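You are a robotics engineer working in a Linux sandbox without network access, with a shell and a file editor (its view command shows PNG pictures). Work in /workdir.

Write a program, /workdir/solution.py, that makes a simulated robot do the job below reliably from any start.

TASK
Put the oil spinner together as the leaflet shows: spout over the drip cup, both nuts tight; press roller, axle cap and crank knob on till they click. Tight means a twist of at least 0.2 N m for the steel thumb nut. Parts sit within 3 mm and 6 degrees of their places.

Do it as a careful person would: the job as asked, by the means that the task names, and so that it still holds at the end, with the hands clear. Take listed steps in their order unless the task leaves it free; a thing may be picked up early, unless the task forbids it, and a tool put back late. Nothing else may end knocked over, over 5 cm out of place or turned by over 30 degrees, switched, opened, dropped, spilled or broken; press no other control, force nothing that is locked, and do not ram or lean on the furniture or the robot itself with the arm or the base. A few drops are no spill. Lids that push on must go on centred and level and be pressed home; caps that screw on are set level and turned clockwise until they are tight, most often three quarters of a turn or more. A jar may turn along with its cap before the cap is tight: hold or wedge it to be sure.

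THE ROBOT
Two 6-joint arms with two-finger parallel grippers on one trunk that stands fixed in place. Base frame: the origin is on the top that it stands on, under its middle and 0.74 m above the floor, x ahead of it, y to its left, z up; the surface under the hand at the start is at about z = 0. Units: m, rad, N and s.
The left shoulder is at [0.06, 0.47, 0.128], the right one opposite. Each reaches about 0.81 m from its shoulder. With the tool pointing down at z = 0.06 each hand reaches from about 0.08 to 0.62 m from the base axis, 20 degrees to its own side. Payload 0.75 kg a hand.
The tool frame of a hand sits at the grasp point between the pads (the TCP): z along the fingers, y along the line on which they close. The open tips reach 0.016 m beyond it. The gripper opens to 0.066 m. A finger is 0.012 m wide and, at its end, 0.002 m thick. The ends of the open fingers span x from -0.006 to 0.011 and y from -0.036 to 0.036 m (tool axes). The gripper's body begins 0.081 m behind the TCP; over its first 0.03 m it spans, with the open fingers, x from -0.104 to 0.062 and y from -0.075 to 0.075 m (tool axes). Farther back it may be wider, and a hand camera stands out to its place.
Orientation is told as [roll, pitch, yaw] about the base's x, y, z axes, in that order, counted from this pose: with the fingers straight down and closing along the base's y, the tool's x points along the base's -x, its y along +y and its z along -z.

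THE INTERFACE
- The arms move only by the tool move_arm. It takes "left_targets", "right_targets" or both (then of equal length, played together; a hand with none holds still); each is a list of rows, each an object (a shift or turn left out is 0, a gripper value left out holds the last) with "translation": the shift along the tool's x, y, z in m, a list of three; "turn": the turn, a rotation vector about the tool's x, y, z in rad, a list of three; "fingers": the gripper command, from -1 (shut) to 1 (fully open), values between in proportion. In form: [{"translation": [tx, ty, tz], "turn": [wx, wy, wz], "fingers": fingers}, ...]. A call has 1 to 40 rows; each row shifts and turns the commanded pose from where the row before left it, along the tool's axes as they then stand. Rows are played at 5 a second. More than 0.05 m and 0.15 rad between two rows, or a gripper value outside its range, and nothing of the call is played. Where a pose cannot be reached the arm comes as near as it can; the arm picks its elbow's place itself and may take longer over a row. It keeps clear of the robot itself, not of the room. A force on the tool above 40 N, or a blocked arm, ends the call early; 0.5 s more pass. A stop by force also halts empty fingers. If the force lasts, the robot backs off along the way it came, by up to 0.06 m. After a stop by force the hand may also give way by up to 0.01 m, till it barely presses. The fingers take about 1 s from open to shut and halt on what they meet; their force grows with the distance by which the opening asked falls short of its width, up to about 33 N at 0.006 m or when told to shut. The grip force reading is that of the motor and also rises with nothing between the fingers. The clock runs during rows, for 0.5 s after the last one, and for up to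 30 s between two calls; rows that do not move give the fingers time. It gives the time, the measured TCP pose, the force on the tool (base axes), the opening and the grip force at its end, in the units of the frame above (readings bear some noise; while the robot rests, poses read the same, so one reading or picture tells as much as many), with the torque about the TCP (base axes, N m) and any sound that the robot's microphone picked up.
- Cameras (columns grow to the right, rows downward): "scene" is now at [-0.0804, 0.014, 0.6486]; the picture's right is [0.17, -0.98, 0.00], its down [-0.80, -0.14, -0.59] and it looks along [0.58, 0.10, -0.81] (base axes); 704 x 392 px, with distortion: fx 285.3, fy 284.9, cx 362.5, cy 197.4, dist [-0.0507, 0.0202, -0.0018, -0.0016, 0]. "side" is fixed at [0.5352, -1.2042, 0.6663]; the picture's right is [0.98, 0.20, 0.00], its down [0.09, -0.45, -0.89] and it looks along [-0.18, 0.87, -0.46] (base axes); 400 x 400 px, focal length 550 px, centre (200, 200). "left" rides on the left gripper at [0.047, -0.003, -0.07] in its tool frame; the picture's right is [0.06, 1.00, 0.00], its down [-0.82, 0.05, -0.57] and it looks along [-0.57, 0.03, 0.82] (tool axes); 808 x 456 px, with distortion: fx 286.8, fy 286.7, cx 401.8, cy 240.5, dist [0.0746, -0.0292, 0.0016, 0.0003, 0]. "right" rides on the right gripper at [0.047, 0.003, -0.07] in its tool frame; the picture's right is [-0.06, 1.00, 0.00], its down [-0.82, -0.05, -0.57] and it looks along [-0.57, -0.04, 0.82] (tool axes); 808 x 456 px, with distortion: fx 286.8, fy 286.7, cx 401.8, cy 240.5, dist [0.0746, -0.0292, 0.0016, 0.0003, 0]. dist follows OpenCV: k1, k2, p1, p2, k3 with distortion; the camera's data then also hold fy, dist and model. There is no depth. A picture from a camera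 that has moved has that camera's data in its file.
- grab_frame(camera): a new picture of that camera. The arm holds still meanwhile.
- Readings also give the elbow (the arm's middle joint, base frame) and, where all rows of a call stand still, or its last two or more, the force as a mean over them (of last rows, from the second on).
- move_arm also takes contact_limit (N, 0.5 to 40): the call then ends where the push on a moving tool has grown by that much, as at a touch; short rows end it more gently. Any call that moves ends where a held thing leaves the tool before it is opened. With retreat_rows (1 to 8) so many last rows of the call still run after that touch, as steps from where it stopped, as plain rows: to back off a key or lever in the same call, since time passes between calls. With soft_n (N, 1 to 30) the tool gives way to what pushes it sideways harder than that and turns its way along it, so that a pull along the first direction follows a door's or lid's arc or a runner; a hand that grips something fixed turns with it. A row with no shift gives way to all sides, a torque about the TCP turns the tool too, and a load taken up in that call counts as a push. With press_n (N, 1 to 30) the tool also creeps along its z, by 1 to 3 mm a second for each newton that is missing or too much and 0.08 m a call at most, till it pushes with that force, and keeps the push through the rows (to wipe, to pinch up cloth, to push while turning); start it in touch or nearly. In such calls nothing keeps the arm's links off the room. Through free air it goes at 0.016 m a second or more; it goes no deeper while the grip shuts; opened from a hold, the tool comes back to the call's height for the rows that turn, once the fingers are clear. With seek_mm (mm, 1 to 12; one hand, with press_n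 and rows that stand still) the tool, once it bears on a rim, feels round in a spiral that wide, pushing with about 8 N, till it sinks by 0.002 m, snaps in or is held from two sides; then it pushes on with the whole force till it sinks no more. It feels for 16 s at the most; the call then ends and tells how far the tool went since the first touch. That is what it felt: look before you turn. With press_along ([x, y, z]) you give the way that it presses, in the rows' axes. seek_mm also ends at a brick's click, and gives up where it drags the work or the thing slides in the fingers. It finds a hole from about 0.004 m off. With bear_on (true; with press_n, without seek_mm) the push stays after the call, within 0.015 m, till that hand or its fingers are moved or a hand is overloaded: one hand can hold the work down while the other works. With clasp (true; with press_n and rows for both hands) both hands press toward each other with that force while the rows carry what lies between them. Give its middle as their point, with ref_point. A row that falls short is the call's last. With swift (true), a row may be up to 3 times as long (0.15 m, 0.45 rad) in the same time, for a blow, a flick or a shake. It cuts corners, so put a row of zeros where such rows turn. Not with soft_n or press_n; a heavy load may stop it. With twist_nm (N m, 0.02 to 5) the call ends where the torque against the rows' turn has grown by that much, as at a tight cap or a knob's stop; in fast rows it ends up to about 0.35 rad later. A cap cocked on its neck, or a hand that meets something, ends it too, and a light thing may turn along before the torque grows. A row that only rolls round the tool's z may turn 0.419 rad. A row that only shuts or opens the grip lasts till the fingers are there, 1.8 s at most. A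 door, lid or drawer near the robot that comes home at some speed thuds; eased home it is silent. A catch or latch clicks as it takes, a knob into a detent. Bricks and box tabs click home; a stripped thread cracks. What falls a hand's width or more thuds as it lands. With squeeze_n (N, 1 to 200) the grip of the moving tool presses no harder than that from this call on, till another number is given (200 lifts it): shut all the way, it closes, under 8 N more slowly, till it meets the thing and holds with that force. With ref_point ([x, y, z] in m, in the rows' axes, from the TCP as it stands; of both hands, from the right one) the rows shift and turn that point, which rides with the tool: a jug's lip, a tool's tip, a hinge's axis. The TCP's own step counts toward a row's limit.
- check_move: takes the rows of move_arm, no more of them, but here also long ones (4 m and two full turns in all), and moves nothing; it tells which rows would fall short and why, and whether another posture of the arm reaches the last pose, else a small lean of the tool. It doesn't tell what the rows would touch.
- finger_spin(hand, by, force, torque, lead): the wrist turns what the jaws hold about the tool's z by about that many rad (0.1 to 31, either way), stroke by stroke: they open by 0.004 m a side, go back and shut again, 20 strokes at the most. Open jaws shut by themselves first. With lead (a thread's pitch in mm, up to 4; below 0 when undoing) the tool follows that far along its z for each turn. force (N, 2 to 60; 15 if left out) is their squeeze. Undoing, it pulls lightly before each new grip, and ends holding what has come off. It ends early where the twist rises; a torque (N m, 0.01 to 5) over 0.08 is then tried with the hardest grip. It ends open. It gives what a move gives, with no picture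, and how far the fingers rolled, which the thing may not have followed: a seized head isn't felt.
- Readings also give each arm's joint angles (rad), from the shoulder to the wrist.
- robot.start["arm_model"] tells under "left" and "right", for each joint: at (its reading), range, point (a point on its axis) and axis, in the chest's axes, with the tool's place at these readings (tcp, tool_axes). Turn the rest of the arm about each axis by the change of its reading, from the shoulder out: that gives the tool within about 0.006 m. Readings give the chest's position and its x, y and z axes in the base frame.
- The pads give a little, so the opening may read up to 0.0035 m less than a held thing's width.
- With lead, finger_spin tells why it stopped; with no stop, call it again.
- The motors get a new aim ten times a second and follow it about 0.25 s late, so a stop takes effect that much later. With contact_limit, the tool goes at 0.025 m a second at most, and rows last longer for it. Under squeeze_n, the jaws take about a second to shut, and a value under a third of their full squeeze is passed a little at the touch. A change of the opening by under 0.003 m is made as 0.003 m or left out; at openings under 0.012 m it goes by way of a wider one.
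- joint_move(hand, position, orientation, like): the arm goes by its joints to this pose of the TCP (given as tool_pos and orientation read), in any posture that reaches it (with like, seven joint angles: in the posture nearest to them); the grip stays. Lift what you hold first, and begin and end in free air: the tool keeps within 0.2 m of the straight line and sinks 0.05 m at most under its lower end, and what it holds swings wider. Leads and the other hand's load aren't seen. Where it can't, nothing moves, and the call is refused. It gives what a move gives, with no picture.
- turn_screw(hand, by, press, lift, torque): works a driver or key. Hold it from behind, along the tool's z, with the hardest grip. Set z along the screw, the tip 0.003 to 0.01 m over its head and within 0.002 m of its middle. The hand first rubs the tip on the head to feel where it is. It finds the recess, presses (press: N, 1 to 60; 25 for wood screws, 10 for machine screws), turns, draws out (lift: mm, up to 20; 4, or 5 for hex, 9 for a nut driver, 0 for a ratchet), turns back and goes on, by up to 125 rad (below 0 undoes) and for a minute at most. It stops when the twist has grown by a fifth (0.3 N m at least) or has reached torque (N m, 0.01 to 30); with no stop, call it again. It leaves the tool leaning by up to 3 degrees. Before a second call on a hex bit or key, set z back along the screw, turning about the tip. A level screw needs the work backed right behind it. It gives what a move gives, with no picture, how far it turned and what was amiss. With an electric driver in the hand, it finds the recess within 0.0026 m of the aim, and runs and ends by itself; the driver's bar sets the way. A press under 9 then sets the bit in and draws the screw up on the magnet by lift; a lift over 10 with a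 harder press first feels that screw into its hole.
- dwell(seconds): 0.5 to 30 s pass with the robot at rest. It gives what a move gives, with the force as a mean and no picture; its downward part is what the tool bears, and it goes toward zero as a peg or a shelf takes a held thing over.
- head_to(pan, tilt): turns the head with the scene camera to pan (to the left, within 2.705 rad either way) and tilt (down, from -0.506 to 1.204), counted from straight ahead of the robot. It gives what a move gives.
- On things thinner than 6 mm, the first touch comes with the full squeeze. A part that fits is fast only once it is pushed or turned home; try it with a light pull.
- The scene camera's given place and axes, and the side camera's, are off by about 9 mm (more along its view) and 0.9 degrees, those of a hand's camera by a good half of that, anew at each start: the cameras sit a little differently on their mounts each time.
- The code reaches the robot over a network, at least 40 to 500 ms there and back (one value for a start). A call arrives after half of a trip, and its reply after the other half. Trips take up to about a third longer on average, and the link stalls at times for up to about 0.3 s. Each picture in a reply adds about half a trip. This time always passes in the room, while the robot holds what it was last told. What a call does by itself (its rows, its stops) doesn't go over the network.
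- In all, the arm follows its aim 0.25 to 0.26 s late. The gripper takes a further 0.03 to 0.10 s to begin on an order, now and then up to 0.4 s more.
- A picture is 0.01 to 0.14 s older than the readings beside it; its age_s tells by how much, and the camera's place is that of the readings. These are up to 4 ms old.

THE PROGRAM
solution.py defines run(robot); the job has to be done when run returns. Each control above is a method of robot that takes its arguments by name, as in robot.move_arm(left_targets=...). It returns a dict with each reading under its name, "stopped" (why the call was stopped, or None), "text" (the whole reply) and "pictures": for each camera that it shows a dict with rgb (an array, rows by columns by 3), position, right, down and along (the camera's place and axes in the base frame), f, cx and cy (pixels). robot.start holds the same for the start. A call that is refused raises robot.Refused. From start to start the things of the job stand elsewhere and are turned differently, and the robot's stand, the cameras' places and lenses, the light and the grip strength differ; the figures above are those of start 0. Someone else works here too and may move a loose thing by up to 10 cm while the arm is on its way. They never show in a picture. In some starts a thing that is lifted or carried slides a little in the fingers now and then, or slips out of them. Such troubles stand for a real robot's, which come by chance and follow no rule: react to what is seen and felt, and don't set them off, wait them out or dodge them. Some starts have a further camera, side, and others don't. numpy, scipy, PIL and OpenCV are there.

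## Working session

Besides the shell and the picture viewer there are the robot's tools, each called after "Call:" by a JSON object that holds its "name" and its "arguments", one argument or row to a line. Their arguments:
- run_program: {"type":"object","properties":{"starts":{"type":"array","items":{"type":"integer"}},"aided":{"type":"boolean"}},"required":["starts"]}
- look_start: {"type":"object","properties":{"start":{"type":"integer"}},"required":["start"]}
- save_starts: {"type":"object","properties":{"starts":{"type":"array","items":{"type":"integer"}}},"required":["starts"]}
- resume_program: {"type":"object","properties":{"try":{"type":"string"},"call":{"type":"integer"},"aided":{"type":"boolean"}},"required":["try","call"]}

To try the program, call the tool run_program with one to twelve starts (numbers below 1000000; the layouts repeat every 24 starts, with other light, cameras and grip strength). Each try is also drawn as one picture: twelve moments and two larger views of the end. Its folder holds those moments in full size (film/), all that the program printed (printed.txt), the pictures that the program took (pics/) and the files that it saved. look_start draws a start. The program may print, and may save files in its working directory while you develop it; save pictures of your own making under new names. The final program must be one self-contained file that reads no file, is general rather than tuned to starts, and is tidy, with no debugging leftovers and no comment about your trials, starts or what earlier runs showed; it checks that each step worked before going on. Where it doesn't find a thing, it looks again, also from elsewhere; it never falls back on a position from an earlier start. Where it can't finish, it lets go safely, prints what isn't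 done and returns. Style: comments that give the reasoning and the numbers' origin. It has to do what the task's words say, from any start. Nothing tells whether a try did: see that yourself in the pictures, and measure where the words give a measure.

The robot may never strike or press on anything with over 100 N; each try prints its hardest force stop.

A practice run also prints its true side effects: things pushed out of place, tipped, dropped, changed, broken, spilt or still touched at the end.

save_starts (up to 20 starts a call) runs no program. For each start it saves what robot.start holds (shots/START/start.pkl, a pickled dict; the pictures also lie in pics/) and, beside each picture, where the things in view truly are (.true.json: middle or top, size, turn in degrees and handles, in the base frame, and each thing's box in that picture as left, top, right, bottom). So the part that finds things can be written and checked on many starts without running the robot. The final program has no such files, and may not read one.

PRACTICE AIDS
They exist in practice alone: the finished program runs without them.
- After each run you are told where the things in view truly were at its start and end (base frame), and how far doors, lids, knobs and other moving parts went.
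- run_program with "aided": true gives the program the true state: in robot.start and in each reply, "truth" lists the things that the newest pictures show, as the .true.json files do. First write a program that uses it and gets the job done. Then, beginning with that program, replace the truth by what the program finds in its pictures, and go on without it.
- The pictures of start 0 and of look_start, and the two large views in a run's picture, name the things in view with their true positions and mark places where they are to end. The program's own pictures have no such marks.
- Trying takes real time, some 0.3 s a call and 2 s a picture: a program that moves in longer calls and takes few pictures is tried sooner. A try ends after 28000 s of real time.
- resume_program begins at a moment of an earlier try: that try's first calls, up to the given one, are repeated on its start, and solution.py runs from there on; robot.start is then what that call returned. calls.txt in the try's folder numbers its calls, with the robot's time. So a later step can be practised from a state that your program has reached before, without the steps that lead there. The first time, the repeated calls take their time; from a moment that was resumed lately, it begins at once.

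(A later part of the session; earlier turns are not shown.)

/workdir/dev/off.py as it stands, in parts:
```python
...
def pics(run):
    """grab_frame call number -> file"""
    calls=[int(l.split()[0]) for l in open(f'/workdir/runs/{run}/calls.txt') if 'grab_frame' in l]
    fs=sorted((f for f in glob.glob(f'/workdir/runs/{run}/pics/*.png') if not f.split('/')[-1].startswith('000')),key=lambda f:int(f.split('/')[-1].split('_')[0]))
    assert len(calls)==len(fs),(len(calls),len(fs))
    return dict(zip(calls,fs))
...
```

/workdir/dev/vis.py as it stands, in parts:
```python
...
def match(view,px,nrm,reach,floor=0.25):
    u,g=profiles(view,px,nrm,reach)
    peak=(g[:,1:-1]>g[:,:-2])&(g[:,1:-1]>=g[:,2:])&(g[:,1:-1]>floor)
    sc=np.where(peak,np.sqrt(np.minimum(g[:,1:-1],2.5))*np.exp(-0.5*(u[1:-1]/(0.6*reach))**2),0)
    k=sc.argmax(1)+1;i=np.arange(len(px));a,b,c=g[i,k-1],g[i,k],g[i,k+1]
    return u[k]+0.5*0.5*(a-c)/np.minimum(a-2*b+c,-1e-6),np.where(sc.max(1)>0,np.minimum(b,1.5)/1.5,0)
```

View /tmp/m.jpg

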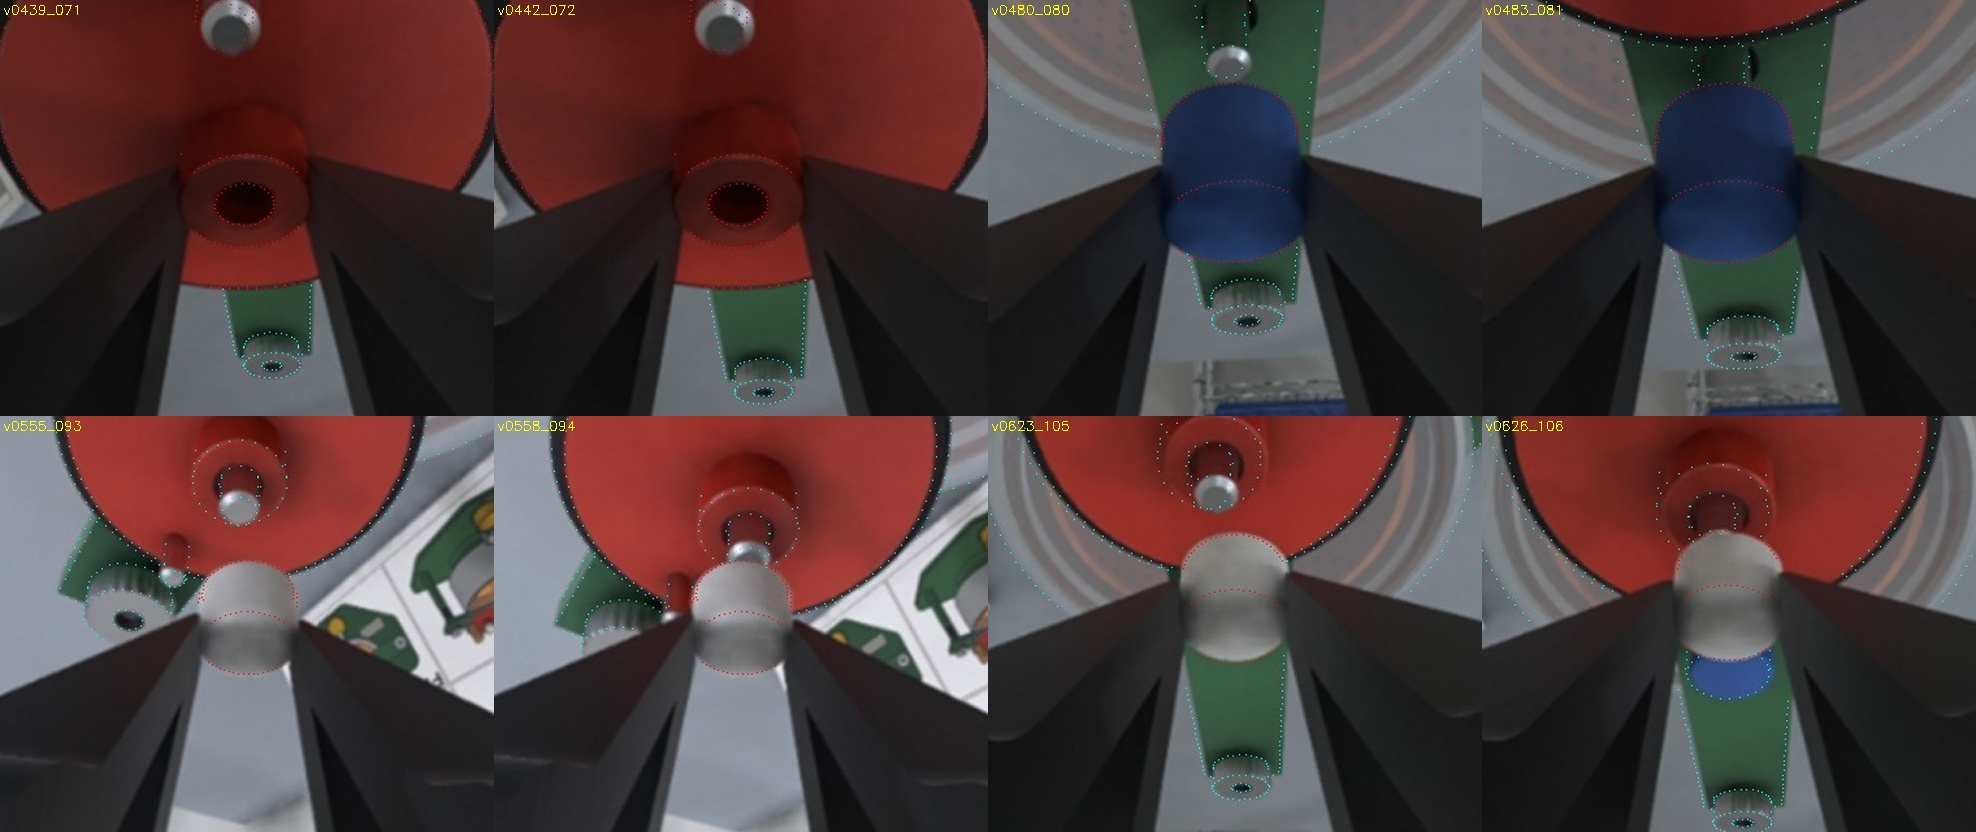

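```bash
cd /workdir; cat > dev/ins.py <<'E'
"""ins.py runs...: every entry attempt: depth below mouth @ (x,y), then where it was when down."""
import sys,re
for d in sys.argv[1:]:
    out=[];cur=None
    for l in open(d+'/log.txt'):
        m=re.match(r'move (.*) (left|right) True (\S+)',l)
        if m: cur=[f'{m[1].split()[-1]}/{m[2][0]}{float(m[3]):.0f}'];out.append(cur)
        m=re.match(r'in (\S+) \[(.*?)\]',l)
        if m and cur: v=[float(x) for x in m[2].split()];cur.append(f'{float(m[1]):.1f}@({v[3]:.1f},{v[4]:.1f})')
        m=re.match(r'down \[(.*?)\]',l)
        if m and cur: v=[float(x) for x in m[1].split()];cur.append(f'D({v[3]:.1f},{v[4]:.1f})')
    print('##',d);print(' | '.join(' '.join(c) for c in out))
E
python dev/ins.py runs/026_start{0,9} runs/027_start*
```

```text
## runs/026_start0
bush/r22 -7.4@(0.0,-0.3) D(0.3,-0.5) | cup/r-0 | cup/r-0 -4.5@(-0.5,-0.2) | drum/l15 -8.3@(0.9,-0.4) D(-0.2,3.1) | basket/l15 -6.6@(0.6,0.1) D(2.4,-0.5) | lid/l15 -9.2@(0.3,0.6) D(-0.3,-1.1) | sleeve/l8 -2.7@(0.8,-0.7) -3.6@(1.1,-1.0) D(0.9,-1.4) | sleeve/r8 1.8@(-0.5,1.2) 1.7@(0.2,0.9) 1.3@(1.9,0.5) 1.6@(-2.0,0.7) -0.2@(0.2,3.8) -0.1@(-0.0,-1.5) | sleeve/r8 -9.9@(1.1,0.6) D(1.2,0.7) | bar/r22 -7.5@(-0.5,0.4) D(-1.1,0.2) | nut/l0 -1.3@(1.1,0.0)
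## runs/026_start9
bush/l8 -9.8@(0.4,0.1) D(0.3,0.6) | cup/l-0 -4.3@(0.6,-0.3) | drum/l15 -0.7@(-0.5,2.7) -8.7@(-0.5,0.2) D(-1.3,2.8) | basket/l22 | basket/l22 -7.4@(-0.1,0.4) D(0.1,0.1) | lid/l22 -8.6@(1.1,1.1) D(1.3,0.6) | sleeve/l55 -7.7@(0.9,-0.1) D(1.3,-0.3) | sleeve/r30 2.2@(1.7,0.1) 0.7@(-0.1,1.4) 2.0@(4.5,2.7) -7.4@(-0.7,1.5) D(-0.1,1.8) | bar/l15 -7.7@(0.1,0.1) D(-0.2,-0.1) | nut/l0 -3.2@(-0.7,0.7)
## runs/027_start0
bush/r22 -11.1@(-0.5,-0.6) D(0.0,-0.0) | cup/r-0 -4.3@(0.6,0.3) | drum/l15 -10.1@(-1.6,-1.8) D(-1.2,2.7) | basket/l15 | basket/l15 -11.9@(-0.2,0.3) D(0.9,0.0) | lid/l15 -9.0@(0.8,1.1) D(0.1,-0.4) | sleeve/l8 -9.4@(0.4,-0.4) D(0.3,-0.6) | sleeve/r8 -6.8@(1.0,0.4) D(0.0,0.7) | bar/r22 -11.9@(-0.4,0.1) D(-0.7,-0.8) | nut/l0 -3.0@(-0.6,0.5) | nut/r-0 -2.7@(1.4,-0.9) | wheel/r22 -1.1@(0.2,0.3) -2.1@(-0.6,-0.2) -0.4@(2.6,-0.8) -8.7@(-1.7,-0.4) D(-1.4,-0.6) | roller/r30 -3.8@(-0.5,-0.4) -1.7@(0.2,0.2) -9.3@(1.0,0.6) D(-0.2,0.1) | cap/r22 | cap/l22 -1.7@(-0.0,0.0) -2.5@(0.4,0.6) -1.4@(1.1,-0.4) -0.6@(-2.5,-0.5) -2.3@(0.1,1.8) -0.5@(-1.0,-1.9) | cap/r22 -6.2@(-1.2,-0.2)
## runs/027_start10
bush/r30 0.8@(2.2,1.3) | bush/l8 -9.2@(-0.4,-0.2) D(-0.3,-0.0) | cup/r0 -4.1@(1.2,1.0) | drum/l0 -9.2@(-0.8,0.1) D(-0.7,0.3) | basket/l22 -7.4@(-0.5,-0.0) D(0.4,0.5) | lid/l22
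## runs/027_start5
bush/r15 -11.4@(-0.3,-0.1) D(0.3,-0.1) | cup/r-0 -5.7@(0.2,-0.1) | drum/l-0 -9.3@(-2.2,0.3) D(1.4,1.1) | basket/l-0 -9.1@(0.7,-0.4) D(0.1,-0.8) | lid/l0 | lid/l-0 -10.0@(0.9,-0.7) D(0.5,0.8) | sleeve/r30 -8.6@(0.9,0.3) D(0.4,-0.3) | sleeve/r22 -11.3@(-0.1,0.2) D(0.1,0.1)
## runs/027_start9
bush/l8 -8.2@(0.6,-0.3) D(0.4,-0.8) | cup/l-0 -5.6@(-0.1,-1.1) | drum/l15 -8.9@(-0.1,-0.1) D(-0.8,0.9) | basket/l22 -8.9@(0.5,-0.1) D(0.5,-0.4) | lid/l22 -9.8@(1.9,-0.1) D(1.1,0.2) | sleeve/l55 -0.2@(1.4,-1.4) -10.3@(-0.2,0.4) D(-0.3,1.3) | sleeve/r30 -11.4@(-0.1,0.1) D(-0.3,0.7)
```

```bash
cd /workdir; awk '/==== step 12/{p=1} p' runs/027_start0/log.txt | head -22 | grep "v0"; cat > /tmp/t2.py <<'E'
exec(open('/workdir/dev/off.py').read())
p=pics('027_start0');ks=[k for k in p if 512<k<530];print(ks)
ims=[]
for k in ks[2:4]+[555,623]:
    im=cv2.imread(p[k])[140:300,330:490];ims.append(cv2.resize(im,None,fx=3,fy=3,interpolation=cv2.INTER_CUBIC))
cv2.imwrite('/tmp/m.jpg',np.hstack(ims))
E
python /tmp/t2.py
```

```text
      [v0514_085]
      [v0516_086]
      [v0523_087]
      [v0537_088]
[514, 516, 523, 526]
```

View /tmp/m.jpg

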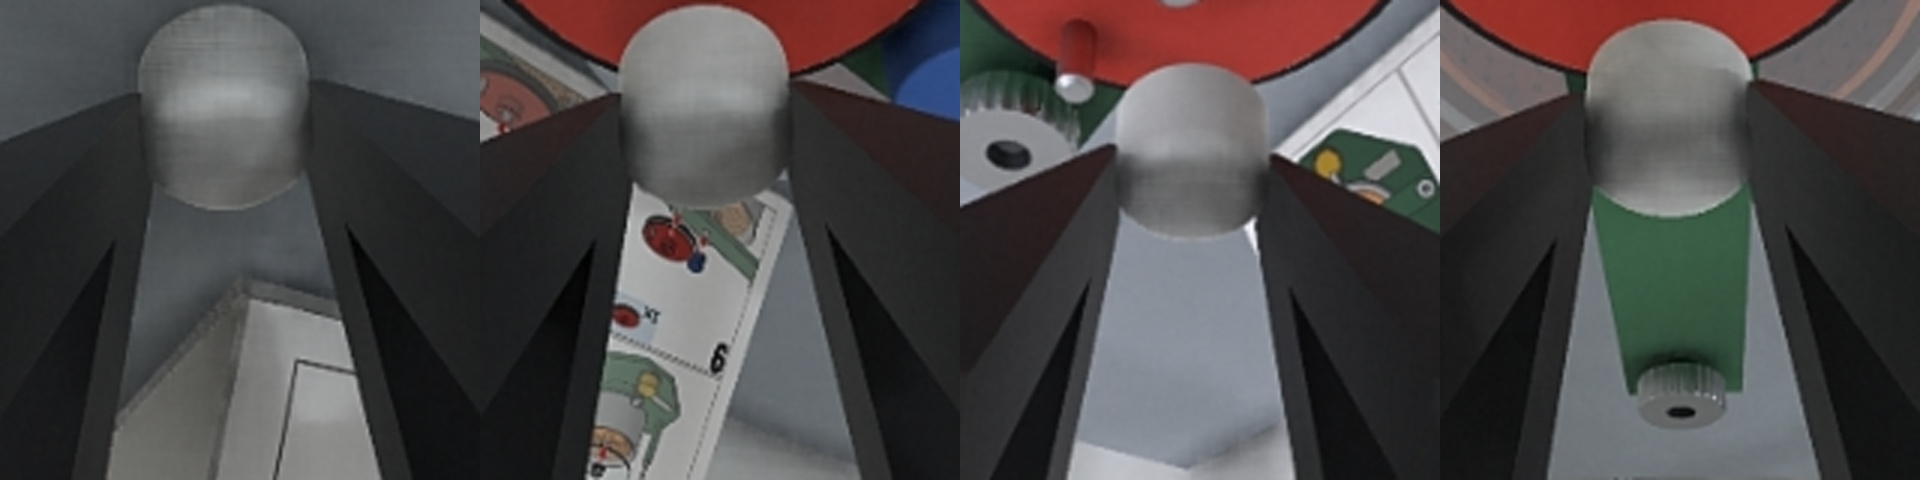

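```bash
cd /workdir; for r in 027_start0 027_start9 027_start5; do echo "# $r"; awk '/==== step 0/{p=1} /==== step 1 /{p=0} p' runs/$r/log.txt | grep "grip \|slip\|SLIP\|inhand\|wide\|v0" | cut -c1-170 | sed 's/ B \[.*inhand/ inhand/' | tail -n +4 | head -14; done; cat > /tmp/t2.py <<'E'
exec(open('/workdir/dev/off.py').read())
ims=[]
for r in ('027_start0','027_start9'):
    p=pics(r);t=open(f'/workdir/runs/{r}/log.txt').read();t=t[t.index('==== step 0'):t.index('==== step 1 ')]
    ks=[int(k) for k in re.findall(r'\[v(\d+)_',t)][2:4]
    for k in ks:
        im=cv2.imread(p[k])[150:310,330:490];ims.append(cv2.resize(im,None,fx=3,fy=3,interpolation=cv2.INTER_CUBIC))
cv2.imwrite('/tmp/m.jpg',np.hstack(ims))
E
python /tmp/t2.py
```

```text
# 027_start0
grip bearing bush 0.67 115 [ 0.   -0.16 -0.02 -0.62 -0.02 -0.37] free 0.68 [-0.35 -3.4   0.13 -0.17 -0.06  0.9 ]
      [v0076_002]
      T [  1.54   2.97 124.  ] tilt 0 yaw 112.00 [0.119, 0.129] inhand err [-0.06 -0.28 -0.63]
slip? bearing bush 0.66 0.22 [ 0.18 -0.05 -0.06  0.04  0.01  0.12] 20.60
      [v0079_003]
      T [  0.47   1.01 111.  ] tilt 0 yaw 111.00 [0.105, 0.116] inhand err [-0.   -0.52  0.26]
slip? bearing bush 0.65 2.22 [ 0.17  7.79 -0.05 -0.29 -0.02  0.36] 20.60
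SLIPPED
      [v0081_004]
      [v0088_005]
# 027_start9
grip bearing bush 0.68 111 [-0.   -0.03  0.    0.52 -0.02  0.18] free 0.80 [-0.36 -1.78  0.04  0.05 -0.01 -0.39]
      [v0074_002]
      T [ -0.65  -2.53 126.  ] tilt 0 yaw 135.00 [0.121, 0.131] inhand err [-1.72 -0.08  0.19]
   wide 0.58 0.62 [ 0.63  4.48 -0.09  0.93 -0.   -2.18]
slip? bearing bush 0.58 0.55 [ 0.91 -1.76 -0.04  0.29 -0.06 -0.46] 20.50
      [v0077_003]
      T [ -0.65  -2.53 107.  ] tilt 1 yaw 135.00 [0.102, 0.112] inhand err [-1.47  0.18  0.31]
   wide 0.64 0.67 [ 0.64  4.54 -0.09  0.88 -0.01 -2.06]
slip? bearing bush 0.64 0.52 [ 0.8  -1.91 -0.04  0.13 -0.05 -0.21] 20.50
      [v0079_004]
      [v0088_005]
# 027_start5
grip bearing bush 0.78 109 [ 0.01 -0.23 -0.01 -0.41 -0.07 -0.07] free 0.78 [ 0.17 -1.2  -0.04 -0.26 -0.    0.43]
      [v0075_002]
      T [  0.41   1.72 123.  ] tilt 1 yaw 96.00 [0.118, 0.129] inhand err [ 0.31  1.02 -0.4 ]
slip? bearing bush 0.72 1.19 [-0.17  3.83  0.06  0.73  0.08 -1.95] 20.70
      [v0078_003]
      T [ -0.18   0.44 109.  ] tilt 1 yaw 96.00 [0.104, 0.114] inhand err [0.38 0.57 0.2 ]
slip? bearing bush 0.68 1.18 [-0.18  3.74  0.06  0.72  0.07 -1.95] 20.70
      [v0080_004]
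      [v0085_005]
```

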